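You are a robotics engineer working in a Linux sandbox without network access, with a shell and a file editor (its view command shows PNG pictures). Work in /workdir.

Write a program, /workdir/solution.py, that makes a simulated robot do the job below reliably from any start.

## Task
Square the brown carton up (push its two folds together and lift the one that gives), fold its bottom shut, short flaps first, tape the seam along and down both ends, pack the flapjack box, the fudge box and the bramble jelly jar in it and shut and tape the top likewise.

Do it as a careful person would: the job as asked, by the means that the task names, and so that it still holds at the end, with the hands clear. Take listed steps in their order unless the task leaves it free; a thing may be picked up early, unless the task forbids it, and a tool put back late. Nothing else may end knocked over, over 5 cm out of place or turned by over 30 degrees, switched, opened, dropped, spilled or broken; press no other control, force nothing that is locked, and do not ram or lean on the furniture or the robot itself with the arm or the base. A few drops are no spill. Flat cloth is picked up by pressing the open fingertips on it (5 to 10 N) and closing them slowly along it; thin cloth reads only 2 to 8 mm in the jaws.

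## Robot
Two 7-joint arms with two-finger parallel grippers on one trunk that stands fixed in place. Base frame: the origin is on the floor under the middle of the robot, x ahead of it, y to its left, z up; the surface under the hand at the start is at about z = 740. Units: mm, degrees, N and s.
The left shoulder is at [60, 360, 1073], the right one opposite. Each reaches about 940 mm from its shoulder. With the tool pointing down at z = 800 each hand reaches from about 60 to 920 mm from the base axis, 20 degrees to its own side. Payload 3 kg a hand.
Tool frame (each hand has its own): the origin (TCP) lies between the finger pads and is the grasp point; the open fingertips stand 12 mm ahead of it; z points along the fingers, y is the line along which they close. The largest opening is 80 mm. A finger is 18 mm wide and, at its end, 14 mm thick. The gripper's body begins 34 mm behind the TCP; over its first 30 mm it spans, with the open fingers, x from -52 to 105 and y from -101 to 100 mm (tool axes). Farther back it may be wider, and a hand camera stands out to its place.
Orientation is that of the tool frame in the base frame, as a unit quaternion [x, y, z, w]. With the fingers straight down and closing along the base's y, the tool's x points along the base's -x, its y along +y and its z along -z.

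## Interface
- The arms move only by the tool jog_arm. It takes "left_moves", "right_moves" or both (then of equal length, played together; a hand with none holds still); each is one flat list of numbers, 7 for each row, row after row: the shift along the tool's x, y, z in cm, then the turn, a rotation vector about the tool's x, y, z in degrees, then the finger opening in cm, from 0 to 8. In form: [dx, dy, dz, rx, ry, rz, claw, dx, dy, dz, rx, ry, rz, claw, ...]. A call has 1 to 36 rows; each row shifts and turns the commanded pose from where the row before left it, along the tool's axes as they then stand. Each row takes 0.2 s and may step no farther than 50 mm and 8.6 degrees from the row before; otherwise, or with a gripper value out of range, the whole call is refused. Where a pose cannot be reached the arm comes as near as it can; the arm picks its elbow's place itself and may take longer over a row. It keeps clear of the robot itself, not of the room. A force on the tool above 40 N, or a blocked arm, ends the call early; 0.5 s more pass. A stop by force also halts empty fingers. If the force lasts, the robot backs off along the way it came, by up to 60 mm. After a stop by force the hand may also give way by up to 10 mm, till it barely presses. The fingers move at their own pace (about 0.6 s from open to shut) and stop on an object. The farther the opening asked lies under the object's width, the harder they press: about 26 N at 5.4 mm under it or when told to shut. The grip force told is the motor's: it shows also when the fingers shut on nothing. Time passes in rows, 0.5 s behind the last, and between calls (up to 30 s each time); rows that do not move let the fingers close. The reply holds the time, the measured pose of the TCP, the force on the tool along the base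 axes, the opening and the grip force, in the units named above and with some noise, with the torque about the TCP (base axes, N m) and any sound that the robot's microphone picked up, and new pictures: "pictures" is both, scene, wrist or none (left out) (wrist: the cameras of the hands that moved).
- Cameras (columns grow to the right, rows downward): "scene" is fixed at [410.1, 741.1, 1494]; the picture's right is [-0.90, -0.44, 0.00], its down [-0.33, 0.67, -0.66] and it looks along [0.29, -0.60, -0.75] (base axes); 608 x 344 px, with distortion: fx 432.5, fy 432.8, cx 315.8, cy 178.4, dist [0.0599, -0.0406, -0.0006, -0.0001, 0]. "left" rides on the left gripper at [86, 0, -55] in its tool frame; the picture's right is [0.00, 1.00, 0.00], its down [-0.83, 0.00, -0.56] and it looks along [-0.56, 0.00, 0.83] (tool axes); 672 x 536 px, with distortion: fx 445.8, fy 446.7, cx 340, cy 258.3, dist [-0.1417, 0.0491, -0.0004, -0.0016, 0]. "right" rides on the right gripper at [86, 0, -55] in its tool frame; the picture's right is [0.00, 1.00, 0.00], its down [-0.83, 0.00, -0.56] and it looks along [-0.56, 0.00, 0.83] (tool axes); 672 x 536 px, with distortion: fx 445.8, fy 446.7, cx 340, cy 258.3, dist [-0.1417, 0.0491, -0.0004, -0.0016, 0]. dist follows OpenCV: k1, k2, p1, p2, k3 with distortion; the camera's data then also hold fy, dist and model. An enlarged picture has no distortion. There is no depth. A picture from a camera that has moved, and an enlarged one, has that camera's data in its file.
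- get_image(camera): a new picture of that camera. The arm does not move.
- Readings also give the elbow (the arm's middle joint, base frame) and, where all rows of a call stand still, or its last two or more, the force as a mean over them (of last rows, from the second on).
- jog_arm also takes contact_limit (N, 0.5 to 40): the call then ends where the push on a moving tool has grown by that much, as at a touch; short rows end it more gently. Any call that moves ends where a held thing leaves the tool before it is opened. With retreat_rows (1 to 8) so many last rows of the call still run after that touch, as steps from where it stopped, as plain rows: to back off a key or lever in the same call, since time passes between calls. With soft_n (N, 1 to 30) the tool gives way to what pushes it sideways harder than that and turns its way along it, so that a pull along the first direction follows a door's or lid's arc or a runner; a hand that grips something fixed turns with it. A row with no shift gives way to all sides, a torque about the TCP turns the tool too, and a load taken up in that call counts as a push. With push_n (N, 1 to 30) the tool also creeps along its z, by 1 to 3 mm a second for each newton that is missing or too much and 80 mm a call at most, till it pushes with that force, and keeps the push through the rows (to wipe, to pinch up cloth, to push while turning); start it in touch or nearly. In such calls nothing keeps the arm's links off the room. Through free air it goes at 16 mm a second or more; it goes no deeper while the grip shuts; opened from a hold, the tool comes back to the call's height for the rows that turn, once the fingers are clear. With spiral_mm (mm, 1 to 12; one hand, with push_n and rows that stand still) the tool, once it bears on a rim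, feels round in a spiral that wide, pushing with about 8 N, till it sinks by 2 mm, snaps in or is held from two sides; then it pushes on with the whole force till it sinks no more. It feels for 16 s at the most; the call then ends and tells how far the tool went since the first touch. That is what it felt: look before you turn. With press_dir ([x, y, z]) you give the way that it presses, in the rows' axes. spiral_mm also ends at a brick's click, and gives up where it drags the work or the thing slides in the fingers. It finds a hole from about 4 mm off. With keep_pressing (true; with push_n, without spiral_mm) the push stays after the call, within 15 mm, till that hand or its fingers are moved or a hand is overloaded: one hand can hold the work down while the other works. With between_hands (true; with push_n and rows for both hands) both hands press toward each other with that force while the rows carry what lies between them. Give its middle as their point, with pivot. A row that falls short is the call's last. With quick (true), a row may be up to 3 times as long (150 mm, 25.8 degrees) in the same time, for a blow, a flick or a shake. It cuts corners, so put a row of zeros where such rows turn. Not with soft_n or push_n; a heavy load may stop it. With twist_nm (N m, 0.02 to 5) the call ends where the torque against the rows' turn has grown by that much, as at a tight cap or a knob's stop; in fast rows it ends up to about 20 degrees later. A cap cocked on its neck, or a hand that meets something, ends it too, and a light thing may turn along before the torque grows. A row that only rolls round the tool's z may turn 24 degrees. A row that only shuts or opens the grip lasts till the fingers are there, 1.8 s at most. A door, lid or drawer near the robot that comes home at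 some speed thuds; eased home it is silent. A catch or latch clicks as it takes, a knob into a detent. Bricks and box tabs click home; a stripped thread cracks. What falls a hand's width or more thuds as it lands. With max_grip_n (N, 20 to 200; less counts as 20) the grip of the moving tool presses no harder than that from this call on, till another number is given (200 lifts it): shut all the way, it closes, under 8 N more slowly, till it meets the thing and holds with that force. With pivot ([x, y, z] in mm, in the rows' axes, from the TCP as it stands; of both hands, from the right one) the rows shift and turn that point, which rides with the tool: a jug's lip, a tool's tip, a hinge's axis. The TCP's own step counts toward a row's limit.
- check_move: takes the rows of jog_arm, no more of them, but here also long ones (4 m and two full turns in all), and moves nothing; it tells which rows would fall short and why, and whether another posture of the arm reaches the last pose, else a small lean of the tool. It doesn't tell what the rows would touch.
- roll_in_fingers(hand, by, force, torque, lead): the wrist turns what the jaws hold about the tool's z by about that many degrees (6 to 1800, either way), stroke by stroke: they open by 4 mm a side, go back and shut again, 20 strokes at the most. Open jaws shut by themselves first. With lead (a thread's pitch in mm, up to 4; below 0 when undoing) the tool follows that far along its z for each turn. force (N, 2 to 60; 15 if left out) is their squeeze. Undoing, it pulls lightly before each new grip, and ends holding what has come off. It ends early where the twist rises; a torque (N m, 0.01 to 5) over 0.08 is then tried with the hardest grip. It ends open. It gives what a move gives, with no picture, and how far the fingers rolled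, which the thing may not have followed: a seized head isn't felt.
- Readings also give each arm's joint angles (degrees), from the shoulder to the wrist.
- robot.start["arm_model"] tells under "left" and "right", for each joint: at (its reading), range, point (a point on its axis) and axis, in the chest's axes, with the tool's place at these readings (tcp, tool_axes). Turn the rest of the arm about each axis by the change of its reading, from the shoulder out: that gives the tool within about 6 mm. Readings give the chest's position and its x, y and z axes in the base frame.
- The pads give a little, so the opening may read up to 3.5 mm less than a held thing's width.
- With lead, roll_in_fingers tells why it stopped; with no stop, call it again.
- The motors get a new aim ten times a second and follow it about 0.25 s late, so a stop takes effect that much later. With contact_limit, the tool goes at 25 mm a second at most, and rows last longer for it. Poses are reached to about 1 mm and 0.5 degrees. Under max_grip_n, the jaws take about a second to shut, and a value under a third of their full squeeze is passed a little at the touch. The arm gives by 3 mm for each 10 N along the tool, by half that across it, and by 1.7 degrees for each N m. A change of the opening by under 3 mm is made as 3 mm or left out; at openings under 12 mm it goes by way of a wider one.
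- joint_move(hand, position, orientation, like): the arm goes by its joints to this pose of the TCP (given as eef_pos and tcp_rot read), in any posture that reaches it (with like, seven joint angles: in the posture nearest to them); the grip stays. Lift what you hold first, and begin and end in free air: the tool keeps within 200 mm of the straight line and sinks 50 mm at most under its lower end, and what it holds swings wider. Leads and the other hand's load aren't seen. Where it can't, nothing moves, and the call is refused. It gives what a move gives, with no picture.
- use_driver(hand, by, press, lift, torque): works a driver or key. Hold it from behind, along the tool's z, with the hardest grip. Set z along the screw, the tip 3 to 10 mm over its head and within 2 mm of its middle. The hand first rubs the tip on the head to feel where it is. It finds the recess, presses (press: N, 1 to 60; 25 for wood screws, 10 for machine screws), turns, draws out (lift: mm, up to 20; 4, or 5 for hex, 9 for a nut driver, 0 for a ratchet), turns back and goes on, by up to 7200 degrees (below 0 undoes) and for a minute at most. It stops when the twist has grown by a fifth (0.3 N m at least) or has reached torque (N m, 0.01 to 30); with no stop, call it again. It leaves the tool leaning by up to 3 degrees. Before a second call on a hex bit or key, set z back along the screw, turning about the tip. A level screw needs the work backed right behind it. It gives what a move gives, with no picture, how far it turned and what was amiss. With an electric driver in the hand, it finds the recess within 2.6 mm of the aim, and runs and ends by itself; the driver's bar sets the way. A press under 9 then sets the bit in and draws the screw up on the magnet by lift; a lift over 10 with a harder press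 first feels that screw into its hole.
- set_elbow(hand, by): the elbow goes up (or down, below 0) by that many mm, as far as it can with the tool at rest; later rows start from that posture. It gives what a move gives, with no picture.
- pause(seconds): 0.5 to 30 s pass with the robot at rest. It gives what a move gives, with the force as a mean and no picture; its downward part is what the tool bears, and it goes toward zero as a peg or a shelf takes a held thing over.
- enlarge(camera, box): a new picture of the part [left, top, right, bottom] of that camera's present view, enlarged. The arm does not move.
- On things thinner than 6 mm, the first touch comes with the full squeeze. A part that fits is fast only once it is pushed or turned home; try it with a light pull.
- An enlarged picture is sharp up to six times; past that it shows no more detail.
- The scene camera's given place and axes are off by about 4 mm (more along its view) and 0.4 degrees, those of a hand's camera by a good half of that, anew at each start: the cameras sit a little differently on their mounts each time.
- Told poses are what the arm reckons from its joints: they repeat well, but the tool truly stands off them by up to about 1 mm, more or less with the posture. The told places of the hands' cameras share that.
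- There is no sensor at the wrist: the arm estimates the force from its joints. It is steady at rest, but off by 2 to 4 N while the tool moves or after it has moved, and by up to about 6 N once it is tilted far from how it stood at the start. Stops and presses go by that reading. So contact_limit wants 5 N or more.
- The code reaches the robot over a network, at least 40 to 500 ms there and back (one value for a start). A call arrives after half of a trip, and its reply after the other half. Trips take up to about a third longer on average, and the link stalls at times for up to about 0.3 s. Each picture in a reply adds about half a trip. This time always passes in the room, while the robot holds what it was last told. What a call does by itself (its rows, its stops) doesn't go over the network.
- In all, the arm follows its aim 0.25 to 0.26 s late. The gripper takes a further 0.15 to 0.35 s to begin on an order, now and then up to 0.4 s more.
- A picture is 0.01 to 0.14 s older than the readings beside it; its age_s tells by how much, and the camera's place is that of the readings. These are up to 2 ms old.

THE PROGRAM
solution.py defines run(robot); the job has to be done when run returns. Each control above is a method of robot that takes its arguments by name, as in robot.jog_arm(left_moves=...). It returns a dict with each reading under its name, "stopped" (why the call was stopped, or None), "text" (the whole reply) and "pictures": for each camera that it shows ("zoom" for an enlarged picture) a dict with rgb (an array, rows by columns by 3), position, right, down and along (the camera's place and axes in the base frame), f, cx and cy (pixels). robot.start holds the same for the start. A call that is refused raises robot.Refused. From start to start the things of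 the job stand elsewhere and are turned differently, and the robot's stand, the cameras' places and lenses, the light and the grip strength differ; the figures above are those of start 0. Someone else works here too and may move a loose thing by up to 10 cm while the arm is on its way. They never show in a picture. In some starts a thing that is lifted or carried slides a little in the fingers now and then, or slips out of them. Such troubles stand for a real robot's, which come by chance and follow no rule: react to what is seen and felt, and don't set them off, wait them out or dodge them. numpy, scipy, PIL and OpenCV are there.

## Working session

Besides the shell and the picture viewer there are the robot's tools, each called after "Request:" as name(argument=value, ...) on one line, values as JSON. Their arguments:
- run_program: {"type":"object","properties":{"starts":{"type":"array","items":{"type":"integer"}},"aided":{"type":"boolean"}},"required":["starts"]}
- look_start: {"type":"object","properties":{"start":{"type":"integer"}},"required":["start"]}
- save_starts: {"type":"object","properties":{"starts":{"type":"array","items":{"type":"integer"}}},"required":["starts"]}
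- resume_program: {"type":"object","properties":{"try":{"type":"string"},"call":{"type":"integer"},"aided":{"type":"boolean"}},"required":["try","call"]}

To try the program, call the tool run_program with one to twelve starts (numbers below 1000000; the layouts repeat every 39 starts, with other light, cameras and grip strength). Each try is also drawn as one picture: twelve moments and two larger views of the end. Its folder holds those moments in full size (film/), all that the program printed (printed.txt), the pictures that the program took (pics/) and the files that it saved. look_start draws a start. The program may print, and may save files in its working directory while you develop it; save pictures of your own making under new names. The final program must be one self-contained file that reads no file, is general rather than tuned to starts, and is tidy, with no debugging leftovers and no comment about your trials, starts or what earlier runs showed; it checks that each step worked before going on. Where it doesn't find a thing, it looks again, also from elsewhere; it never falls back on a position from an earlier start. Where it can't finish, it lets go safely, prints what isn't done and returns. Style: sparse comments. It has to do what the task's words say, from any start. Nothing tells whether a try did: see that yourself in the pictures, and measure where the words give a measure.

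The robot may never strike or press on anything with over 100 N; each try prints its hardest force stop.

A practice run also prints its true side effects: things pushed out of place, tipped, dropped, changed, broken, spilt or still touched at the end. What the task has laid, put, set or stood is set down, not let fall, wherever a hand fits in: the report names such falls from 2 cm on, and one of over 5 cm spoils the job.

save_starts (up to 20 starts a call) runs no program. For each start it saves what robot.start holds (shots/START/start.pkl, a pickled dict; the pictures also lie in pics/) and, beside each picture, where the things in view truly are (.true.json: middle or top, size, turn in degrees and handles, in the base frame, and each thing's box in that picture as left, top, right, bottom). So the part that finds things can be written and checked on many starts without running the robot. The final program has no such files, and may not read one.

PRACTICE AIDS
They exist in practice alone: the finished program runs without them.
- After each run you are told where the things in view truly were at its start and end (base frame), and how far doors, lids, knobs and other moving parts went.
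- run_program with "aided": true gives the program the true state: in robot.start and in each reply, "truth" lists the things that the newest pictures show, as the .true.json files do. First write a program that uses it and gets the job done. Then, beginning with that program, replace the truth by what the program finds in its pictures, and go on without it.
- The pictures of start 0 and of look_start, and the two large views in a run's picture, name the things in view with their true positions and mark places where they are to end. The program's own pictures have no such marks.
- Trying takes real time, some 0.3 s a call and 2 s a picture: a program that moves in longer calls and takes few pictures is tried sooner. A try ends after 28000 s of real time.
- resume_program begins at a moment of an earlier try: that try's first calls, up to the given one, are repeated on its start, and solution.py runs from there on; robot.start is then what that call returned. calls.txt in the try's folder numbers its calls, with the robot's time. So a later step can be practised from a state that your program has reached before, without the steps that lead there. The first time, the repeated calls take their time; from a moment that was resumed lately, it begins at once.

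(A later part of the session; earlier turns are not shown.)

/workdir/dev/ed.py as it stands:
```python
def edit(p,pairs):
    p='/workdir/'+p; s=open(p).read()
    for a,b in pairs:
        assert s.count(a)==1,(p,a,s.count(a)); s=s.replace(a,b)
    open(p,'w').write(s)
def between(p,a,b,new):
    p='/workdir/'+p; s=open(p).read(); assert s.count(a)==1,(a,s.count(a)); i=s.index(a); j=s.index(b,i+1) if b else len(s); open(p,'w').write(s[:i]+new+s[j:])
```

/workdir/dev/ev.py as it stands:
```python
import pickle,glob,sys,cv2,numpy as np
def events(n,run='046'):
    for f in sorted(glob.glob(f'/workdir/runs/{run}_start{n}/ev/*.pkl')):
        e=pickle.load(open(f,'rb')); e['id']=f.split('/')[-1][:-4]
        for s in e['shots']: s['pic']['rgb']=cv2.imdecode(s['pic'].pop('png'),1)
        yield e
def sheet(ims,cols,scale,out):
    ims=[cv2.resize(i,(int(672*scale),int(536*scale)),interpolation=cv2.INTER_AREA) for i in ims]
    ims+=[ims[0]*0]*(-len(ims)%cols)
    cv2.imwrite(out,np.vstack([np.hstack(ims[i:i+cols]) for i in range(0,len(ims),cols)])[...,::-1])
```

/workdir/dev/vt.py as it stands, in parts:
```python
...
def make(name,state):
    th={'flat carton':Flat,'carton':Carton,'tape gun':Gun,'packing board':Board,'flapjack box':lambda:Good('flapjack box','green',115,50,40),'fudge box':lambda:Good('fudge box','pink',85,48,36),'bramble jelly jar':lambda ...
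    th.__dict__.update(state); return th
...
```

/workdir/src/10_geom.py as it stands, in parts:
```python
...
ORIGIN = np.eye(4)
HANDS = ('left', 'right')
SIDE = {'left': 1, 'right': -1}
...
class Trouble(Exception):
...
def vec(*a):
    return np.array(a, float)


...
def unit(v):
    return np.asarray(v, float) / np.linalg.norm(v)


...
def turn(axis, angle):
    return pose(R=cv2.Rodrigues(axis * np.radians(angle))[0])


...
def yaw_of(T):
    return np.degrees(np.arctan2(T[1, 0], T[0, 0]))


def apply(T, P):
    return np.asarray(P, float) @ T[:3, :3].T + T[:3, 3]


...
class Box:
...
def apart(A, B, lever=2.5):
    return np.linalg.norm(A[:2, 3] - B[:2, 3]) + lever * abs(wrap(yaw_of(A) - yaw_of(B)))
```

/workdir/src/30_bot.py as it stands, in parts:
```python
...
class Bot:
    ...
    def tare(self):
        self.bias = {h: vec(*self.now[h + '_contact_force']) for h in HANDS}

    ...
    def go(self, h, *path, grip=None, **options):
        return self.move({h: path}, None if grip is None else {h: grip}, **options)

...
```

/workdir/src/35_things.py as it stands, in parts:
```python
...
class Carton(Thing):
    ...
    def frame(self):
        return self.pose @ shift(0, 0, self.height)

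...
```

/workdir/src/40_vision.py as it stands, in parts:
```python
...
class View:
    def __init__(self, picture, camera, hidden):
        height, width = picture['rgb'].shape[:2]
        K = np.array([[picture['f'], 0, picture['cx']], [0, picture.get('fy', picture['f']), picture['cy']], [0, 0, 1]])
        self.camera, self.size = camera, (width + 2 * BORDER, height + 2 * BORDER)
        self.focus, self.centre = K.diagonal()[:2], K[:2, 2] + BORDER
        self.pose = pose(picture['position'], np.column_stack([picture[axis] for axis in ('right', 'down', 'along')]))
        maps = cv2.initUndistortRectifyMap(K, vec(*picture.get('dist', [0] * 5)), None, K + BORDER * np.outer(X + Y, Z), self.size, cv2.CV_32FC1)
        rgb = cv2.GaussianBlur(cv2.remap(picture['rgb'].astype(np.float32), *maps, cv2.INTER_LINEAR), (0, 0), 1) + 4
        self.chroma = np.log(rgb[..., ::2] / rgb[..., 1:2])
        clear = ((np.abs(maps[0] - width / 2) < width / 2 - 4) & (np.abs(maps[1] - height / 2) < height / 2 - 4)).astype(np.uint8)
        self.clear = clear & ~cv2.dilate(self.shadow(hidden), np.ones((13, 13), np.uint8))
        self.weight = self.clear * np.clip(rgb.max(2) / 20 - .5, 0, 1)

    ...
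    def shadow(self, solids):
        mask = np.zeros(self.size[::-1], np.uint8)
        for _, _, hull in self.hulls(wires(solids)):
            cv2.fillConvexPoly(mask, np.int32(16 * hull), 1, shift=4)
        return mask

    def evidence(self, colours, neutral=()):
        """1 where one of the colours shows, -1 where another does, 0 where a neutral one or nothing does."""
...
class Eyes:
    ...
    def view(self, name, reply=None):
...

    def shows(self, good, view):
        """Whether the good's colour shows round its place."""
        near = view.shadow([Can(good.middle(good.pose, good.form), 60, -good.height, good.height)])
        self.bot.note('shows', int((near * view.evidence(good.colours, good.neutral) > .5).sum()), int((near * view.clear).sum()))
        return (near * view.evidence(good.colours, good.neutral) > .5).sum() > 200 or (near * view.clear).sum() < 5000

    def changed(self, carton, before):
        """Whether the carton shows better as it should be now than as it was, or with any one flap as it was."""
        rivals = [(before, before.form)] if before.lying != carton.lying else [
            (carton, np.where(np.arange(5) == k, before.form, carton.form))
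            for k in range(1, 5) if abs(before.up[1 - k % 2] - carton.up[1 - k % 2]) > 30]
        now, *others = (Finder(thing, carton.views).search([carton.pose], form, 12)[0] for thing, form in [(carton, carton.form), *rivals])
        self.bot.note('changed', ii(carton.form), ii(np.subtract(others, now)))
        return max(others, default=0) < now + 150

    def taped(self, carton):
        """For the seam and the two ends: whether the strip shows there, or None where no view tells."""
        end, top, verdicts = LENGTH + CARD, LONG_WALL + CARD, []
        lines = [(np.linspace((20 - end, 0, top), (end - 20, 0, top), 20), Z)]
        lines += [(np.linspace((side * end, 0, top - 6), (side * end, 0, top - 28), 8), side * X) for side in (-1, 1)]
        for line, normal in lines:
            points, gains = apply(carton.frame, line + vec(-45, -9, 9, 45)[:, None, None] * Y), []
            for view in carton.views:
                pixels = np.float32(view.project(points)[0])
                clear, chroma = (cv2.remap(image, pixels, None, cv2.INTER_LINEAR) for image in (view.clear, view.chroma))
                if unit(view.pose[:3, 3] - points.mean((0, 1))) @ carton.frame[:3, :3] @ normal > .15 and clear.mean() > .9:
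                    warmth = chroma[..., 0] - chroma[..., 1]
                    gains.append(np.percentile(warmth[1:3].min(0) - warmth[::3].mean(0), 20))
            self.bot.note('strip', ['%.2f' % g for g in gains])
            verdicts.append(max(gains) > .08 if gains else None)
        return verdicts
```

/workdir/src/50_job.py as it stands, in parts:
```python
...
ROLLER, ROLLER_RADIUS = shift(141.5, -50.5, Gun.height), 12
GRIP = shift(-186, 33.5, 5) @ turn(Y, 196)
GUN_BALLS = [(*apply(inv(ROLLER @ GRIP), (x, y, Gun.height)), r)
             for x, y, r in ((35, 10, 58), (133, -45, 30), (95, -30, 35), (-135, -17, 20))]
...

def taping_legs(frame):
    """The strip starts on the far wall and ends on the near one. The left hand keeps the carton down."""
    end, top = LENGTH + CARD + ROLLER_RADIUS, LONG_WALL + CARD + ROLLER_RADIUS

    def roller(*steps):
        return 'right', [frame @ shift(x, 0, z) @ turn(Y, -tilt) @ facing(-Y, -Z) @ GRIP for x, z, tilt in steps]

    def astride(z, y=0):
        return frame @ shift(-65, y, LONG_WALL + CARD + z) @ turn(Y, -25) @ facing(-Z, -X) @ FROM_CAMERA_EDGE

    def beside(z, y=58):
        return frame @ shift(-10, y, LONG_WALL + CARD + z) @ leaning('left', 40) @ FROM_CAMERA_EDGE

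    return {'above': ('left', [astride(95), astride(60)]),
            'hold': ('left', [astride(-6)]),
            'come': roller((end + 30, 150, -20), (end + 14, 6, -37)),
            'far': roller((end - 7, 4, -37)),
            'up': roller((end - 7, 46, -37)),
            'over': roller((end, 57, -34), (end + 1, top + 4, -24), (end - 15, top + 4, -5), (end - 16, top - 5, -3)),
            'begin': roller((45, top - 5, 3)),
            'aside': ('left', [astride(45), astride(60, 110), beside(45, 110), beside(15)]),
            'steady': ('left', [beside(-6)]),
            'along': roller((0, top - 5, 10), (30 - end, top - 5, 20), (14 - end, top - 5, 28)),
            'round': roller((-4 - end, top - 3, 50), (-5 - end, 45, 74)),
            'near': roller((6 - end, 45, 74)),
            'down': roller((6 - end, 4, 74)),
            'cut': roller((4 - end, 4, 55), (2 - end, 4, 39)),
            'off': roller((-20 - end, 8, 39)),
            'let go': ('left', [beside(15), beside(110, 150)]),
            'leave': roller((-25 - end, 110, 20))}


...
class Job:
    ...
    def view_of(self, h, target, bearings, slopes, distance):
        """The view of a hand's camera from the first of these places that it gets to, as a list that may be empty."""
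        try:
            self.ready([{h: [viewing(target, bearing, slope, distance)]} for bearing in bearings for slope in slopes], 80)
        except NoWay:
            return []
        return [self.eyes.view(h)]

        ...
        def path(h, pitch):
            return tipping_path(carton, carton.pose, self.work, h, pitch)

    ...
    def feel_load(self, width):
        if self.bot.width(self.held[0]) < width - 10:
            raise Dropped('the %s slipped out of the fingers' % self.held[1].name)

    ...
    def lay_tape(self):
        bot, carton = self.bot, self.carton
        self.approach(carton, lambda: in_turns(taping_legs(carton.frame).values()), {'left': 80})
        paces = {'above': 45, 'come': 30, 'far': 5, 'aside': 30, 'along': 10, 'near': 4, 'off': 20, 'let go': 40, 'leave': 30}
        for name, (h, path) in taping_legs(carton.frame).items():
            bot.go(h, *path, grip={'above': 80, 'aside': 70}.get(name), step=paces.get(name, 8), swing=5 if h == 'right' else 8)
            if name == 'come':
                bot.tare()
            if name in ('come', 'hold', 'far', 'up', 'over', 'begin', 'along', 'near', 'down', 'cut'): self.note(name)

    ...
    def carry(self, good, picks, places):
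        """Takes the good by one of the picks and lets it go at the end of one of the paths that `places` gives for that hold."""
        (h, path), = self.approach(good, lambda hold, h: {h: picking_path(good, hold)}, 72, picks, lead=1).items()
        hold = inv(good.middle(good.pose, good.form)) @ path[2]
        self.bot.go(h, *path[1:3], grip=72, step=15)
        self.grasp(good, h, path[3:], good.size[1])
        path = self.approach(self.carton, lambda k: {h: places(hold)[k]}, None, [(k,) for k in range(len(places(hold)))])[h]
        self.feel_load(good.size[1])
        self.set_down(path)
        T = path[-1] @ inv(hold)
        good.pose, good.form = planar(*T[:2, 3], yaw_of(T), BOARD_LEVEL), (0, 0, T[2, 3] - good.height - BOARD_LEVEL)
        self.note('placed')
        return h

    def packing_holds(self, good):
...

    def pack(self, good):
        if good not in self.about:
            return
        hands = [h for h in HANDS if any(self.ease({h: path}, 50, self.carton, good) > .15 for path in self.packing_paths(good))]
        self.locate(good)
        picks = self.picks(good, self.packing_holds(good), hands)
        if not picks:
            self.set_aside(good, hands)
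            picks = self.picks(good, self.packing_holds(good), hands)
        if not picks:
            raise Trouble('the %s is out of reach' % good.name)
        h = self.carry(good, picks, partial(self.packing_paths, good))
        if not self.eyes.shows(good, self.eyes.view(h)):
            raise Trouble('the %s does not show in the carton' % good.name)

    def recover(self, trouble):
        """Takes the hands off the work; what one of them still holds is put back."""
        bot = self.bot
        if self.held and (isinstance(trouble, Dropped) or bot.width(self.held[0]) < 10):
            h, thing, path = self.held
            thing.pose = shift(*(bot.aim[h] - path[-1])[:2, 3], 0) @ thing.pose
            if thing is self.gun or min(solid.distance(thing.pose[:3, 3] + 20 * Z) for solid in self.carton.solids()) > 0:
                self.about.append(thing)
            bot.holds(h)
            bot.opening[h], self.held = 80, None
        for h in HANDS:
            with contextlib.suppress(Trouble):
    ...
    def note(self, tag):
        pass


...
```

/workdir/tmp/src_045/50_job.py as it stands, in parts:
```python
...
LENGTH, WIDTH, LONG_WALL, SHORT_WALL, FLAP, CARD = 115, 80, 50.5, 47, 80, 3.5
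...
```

View /workdir/tmp/o.png

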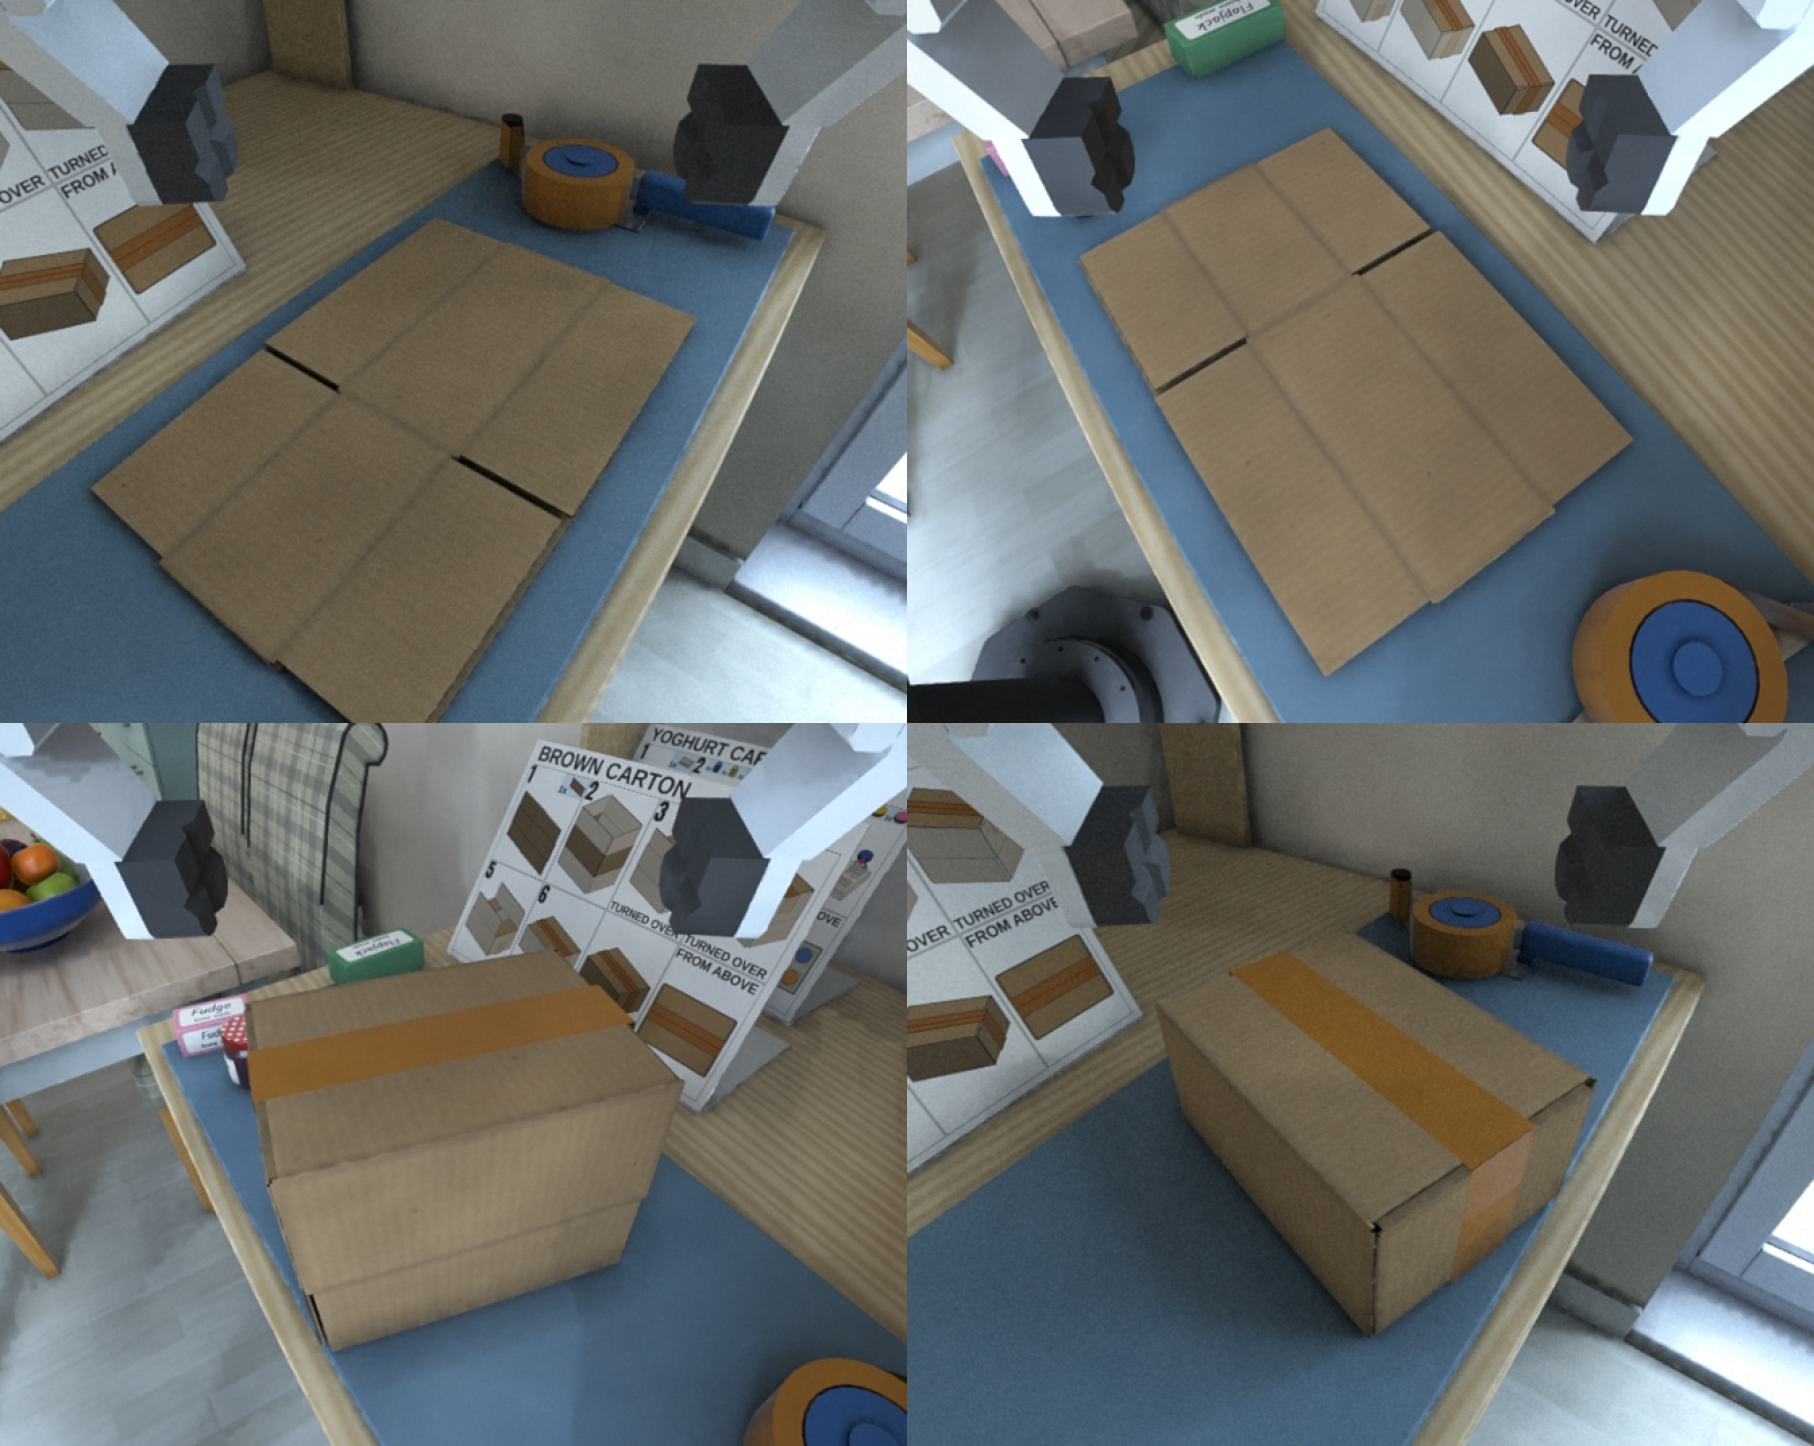

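```bash
cd /workdir; cat > tmp/p1.py <<'E'
import sys; sys.path.insert(0,'dev')
from ev import *
ims=[]
for e in events(0):
    if e['id'] in('004','008','113','261'): ims+=[cv2.rotate(s['pic']['rgb'],cv2.ROTATE_180) for s in e['shots']]
a=ims[1][0:110,320:500]; b=ims[5][110:240,370:500]; c=ims[0][160:250,0:110]
out=[cv2.resize(x,None,fx=500/x.shape[0],fy=500/x.shape[0],interpolation=cv2.INTER_CUBIC)[:500] for x in (a,b,c)]
cv2.imwrite('tmp/o.png',np.hstack(out)[...,::-1])
E
python3 tmp/p1.py
```

```text
(no output)
```

View /workdir/tmp/o.png

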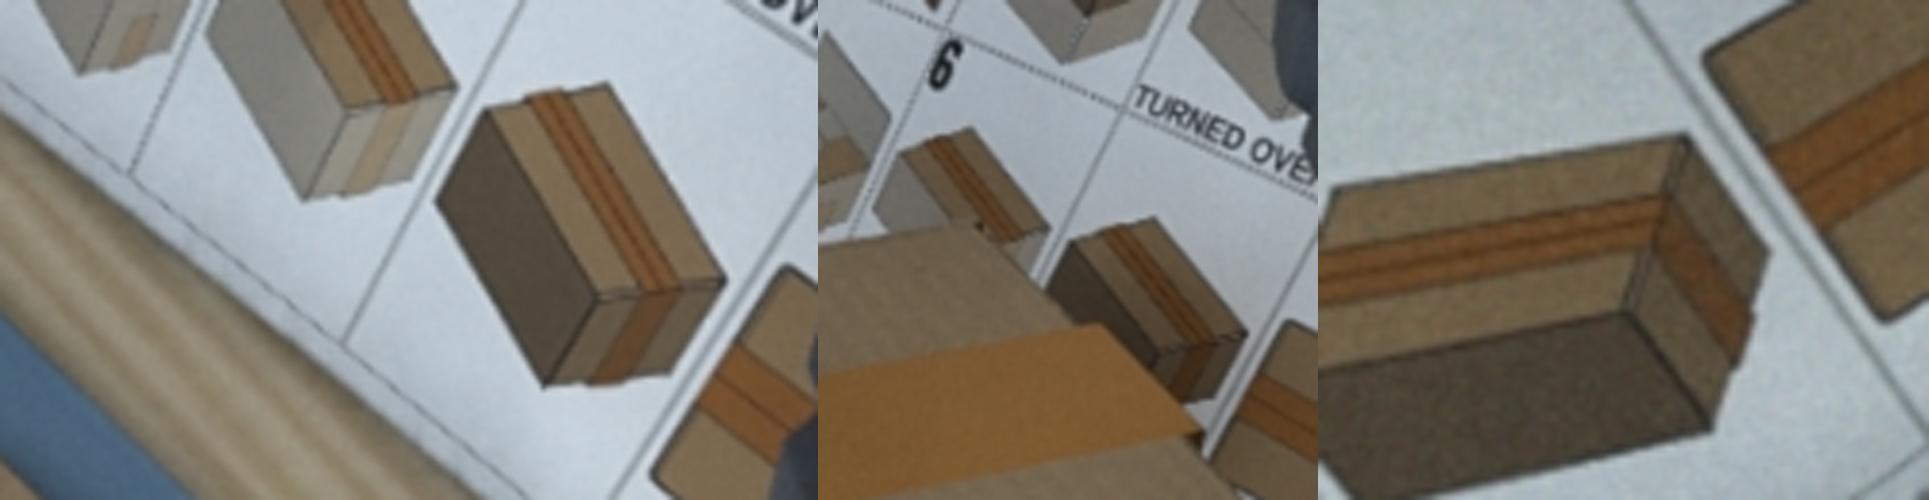

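```bash
cd /workdir; cat > tmp/p2.py <<'E'
import sys; sys.path.insert(0,'dev')
from vt import *
out=[]
for n in (0,):
  for e in events(n):
    if e['name']=='carton' and (tuple(e['state']['up'])==(90,90) or tuple(e['state']['down'])==(90,90)):
        c=make('carton',e['state']); c.pose=e['truth'][0]
        F=c.frame@(turn(Y,90) if c.lying else ORIGIN)
        for s in e['shots']:
            p=s['pic']; 
            for side in (-1,1):
                nrm=F[:3,0]*side; ctr=apply(F,(side*118.5,0,0))
                if unit(vec(*p['position'])-ctr)@nrm<.3: continue
                ys,zs=np.meshgrid(np.arange(-45,45,.4),np.arange(70,-70,-.4))
                P=apply(F,np.dstack([ys*0+side*118.5,ys,zs]))
                R=np.column_stack([p[a] for a in('right','down','along')]); Q=(P-p['position'])@R
                K=np.array([[p['f'],0,p['cx']],[0,p['fy'],p['cy']],[0,0,1]])
                px=cv2.projectPoints(Q.reshape(-1,3),np.zeros(3),np.zeros(3),K,vec(*p['dist']))[0].reshape(*ys.shape,2).astype(np.float32)
                im=cv2.remap(p['rgb'],px,None,cv2.INTER_LINEAR)
                if (im.sum(2)==0).mean()>.3: continue
                im=cv2.convertScaleAbs(im,alpha=1.5)
                for z in range(-50,51,10): cv2.line(im,(0,int((70-z)/.4)),(12 if z else 40,int((70-z)/.4)),(255,255,255),1)
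                cv2.putText(im,'%s %s %d'%(e['id'],s['cam'][0],side),(40,20),0,.6,(255,255,0),2); out.append(im)
out=out[:16]; out+=[out[0]*0]*(-len(out)%8)
cv2.imwrite('tmp/o.png',np.vstack([np.hstack(out[i:i+8]) for i in range(0,len(out),8)])[...,::-1])
E
python3 tmp/p2.py
```

```text
(no output)
```

View /workdir/tmp/o.png

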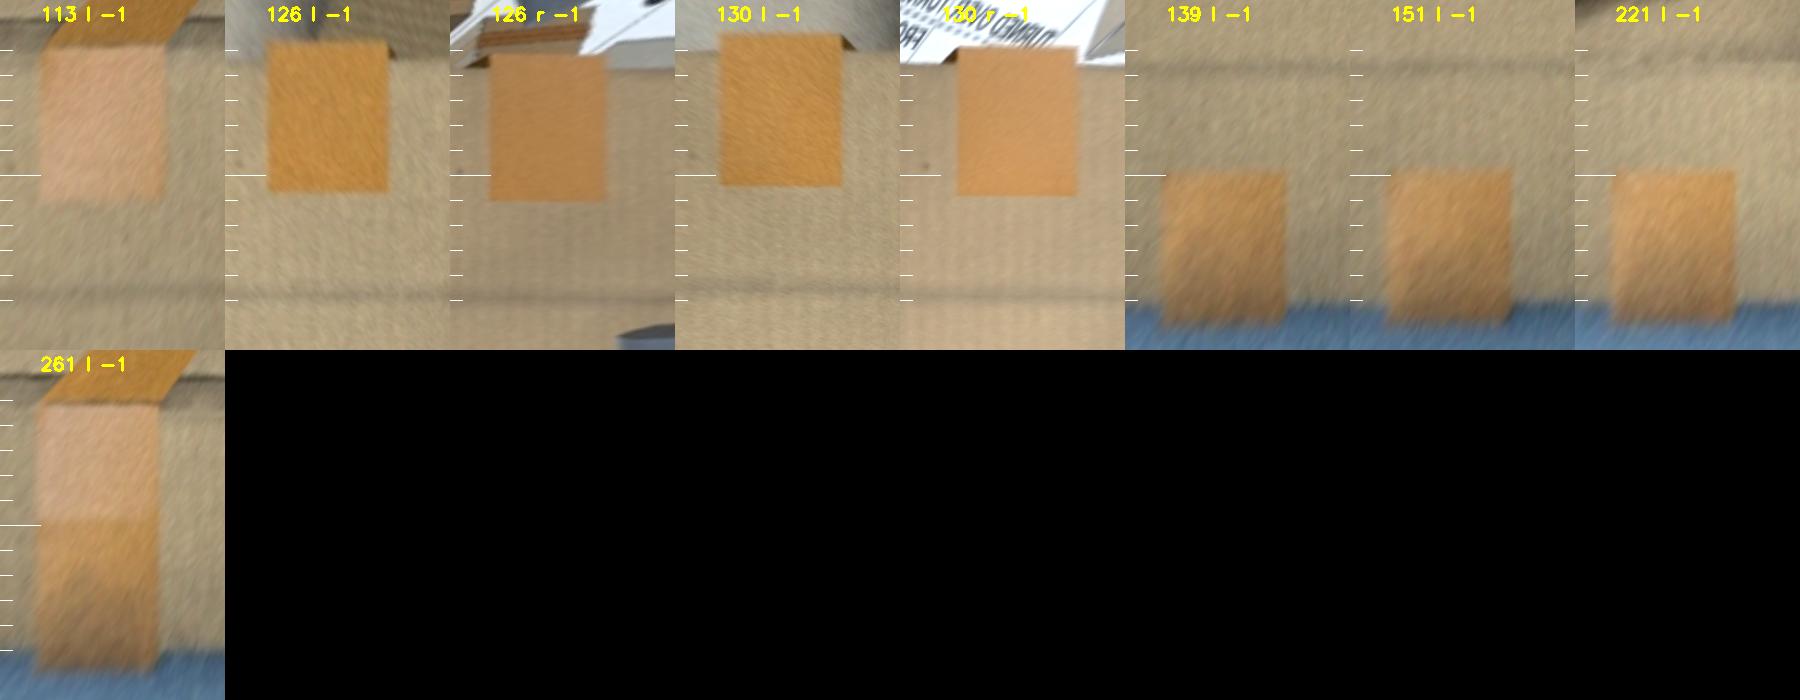

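```bash
cd /workdir; df -h . | tail -1; du -sh runs | cut -f1; cat dev/ed.py
cat > tmp/ed1.py <<'E'
import sys; sys.path.insert(0,'dev')
from ed import *
edit('src/50_job.py',[
('''def taping_legs(frame):
    """The strip starts on the far wall and ends on the near one. The left hand keeps the carton down."""''',
'''def taping_legs(frame, far=7.5, seam=6, near=7):
    """The strip starts on the far wall and ends on the near one, the roller aimed so deep into each face.
    The left hand keeps the carton down."""'''),
('''roller((end + 30, 150, -20), (end + 14, 6, -37)),
            'far': roller((end - 7, 4, -37)),
            'up': roller((end - 7, 46, -37)),
            'over': roller((end, 57, -34), (end + 1, top + 4, -24), (end - 15, top + 4, -5), (end - 16, top - 5, -3)),
            'begin': roller((45, top - 5, 3)),''',
'''roller((end + 30, 150, -20), (end + 14, 14, -37)),
            'far': roller((end - far, 13, -37)),
            'up': roller((end - far, 46, -37)),
            'over': roller((end + 1, 56, -34), (end + 3, top + 4, -24), (end - 17, top + 4, -5), (end - 19, top - seam, -3)),
            'begin': roller((45, top - seam, 3)),'''),
('''roller((0, top - 5, 10), (30 - end, top - 5, 20), (14 - end, top - 5, 28)),
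            'round': roller((-4 - end, top - 3, 50), (-5 - end, 45, 74)),
            'near': roller((6 - end, 45, 74)),
            'down': roller((6 - end, 4, 74)),
            'cut': roller((4 - end, 4, 55), (2 - end, 4, 39)),
            'off': roller((-20 - end, 8, 39)),''',
'''roller((0, top - seam, 10), (30 - end, top - seam, 20), (14 - end, top - seam, 28)),
            'round': roller((-5 - end, top - 3, 50), (-6 - end, 45, 74)),
            'near': roller((near - end, 45, 74)),
            'down': roller((near - end, 13, 74)),
            'cut': roller((near - 2 - end, 13, 55), (near - 4 - end, 13, 39)),
            'off': roller((-20 - end, 17, 39)),'''),
('''        for name, (h, path) in taping_legs(carton.frame).items():
            bot.go(h, *path, grip={'above': 80, 'aside': 70}.get(name), step=paces.get(name, 8), swing=5 if h == 'right' else 8)
            if name == 'come':
                bot.tare()
''','''        faces = {'far': 'far', 'up': 'far', 'begin': 'seam', 'along': 'seam', 'near': 'near', 'down': 'near'}
        depths = dict(TAPE_DEPTHS)
        for name in taping_legs(carton.frame):
            h, path = taping_legs(carton.frame, depths)[name]
            bot.go(h, *path, grip={'above': 80, 'aside': 70}.get(name), step=paces.get(name, 8), swing=5 if h == 'right' else 8)
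            # Where the tape is not heard to unwind, the roller presses harder.
            while name in faces and 'rip' not in bot.now.get('heard', '') and depths[faces[name]] < 13:
                depths[faces[name]] += 2
                self.note('deeper')
                bot.go(h, taping_legs(carton.frame, depths)[name][1][-1])
            self.feel_load(22)
'''),
('''def taping_legs(frame, far=7.5, seam=6, near=7):''','''def taping_legs(frame, depths=TAPE_DEPTHS):'''),
('''    end, top = LENGTH + CARD + ROLLER_RADIUS, LONG_WALL + CARD + ROLLER_RADIUS
''','''    end, top = LENGTH + CARD + ROLLER_RADIUS, LONG_WALL + CARD + ROLLER_RADIUS
    far, seam, near = depths.values()
'''),
('''GUN_BALLS = [''','''TAPE_DEPTHS = {'far': 7.5, 'seam': 6, 'near': 7}
GUN_BALLS = ['''),
('''        self.note('placed')
        return h
''','''        self.note('placed')
'''),
('''    def pack(self, good):
        if good not in self.about:
            return
        hands =''','''    def put_in(self, good):
        hands ='''),
('''        h = self.carry(good, picks, partial(self.packing_paths, good))
        if not self.eyes.shows(good, self.eyes.view(h)):
            raise Trouble('the %s does not show in the carton' % good.name)
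''','''        self.carry(good, picks, partial(self.packing_paths, good))

    def pack(self, good):
        carton, eyes = self.carton, self.eyes
        if good in self.about:
            self.put_in(good)
        hands = sorted(HANDS, key=lambda h: apart(self.bot.aim[h], carton.pose, 0))
        if eyes.shows(good, carton, [eyes.view(hands[0])]):
            return
        for h in hands:
            if eyes.shows(good, carton, self.view_of(h, carton.frame[:3, 3], vec(125, 160, 90) * SIDE[h] + yaw_of(carton.pose), (20, 30), 330)):
                return
        self.about.append(good)
        raise Trouble('the %s does not show in the carton' % good.name)
'''),
])
between('src/40_vision.py','    def shows(self','    def changed(self','''    def shows(self, good, carton, views):
        """Whether the good's colour shows in the carton's opening."""
        opening = [Box(carton.frame, (-LENGTH, -WIDTH, SHORT_WALL), (LENGTH, WIDTH, LONG_WALL))]
        counts = [(view.shadow(opening) * view.evidence(good.colours, good.neutral) > .5).sum() for view in views]
        self.bot.note('shows', counts)
        return max(counts, default=0) > 200

''')
edit('src/40_vision.py',[('(side * end, 0, top - 28), 8)','(side * end, 0, top - 44), 10)')])
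E
python3 tmp/ed1.py; grep -n "def shows" -A9 src/40_vision.py; grep -n "bias\|tare\|\.force(" src/*.py
```

```text
/dev/vda        252G  2.2G   79G   3% /
635M
def edit(p,pairs):
    p='/workdir/'+p; s=open(p).read()
    for a,b in pairs:
        assert s.count(a)==1,(p,a,s.count(a)); s=s.replace(a,b)
    open(p,'w').write(s)
def between(p,a,b,new):
    p='/workdir/'+p; s=open(p).read(); assert s.count(a)==1,(a,s.count(a)); i=s.index(a); j=s.index(b,i+1) if b else len(s); open(p,'w').write(s[:i]+new+s[j:])
247:    def shows(self, good, carton, views):
248-        """Whether the good's colour shows in the carton's opening."""
249-        opening = [Box(carton.frame, (-LENGTH, -WIDTH, SHORT_WALL), (LENGTH, WIDTH, LONG_WALL))]
250-        counts = [(view.shadow(opening) * view.evidence(good.colours, good.neutral) > .5).sum() for view in views]
251-        self.bot.note('shows', counts)
252-        return max(counts, default=0) > 200
253-
254-    def changed(self, carton, before):
255-        """Whether the carton shows better as it should be now than as it was, or with any one flap as it was."""
256-        rivals = [(before, before.form)] if before.lying != carton.lying else [
src/30_bot.py:14:        self.bias = {h: np.zeros(3) for h in HANDS}
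src/30_bot.py:33:        return vec(*self.now[h + '_contact_force']) - self.bias[h]
src/30_bot.py:38:    def tare(self):
src/30_bot.py:39:        self.bias = {h: vec(*self.now[h + '_contact_force']) for h in HANDS}
src/50_job.py:415:        bot.tare()
src/50_job.py:454:        bot.tare()
```

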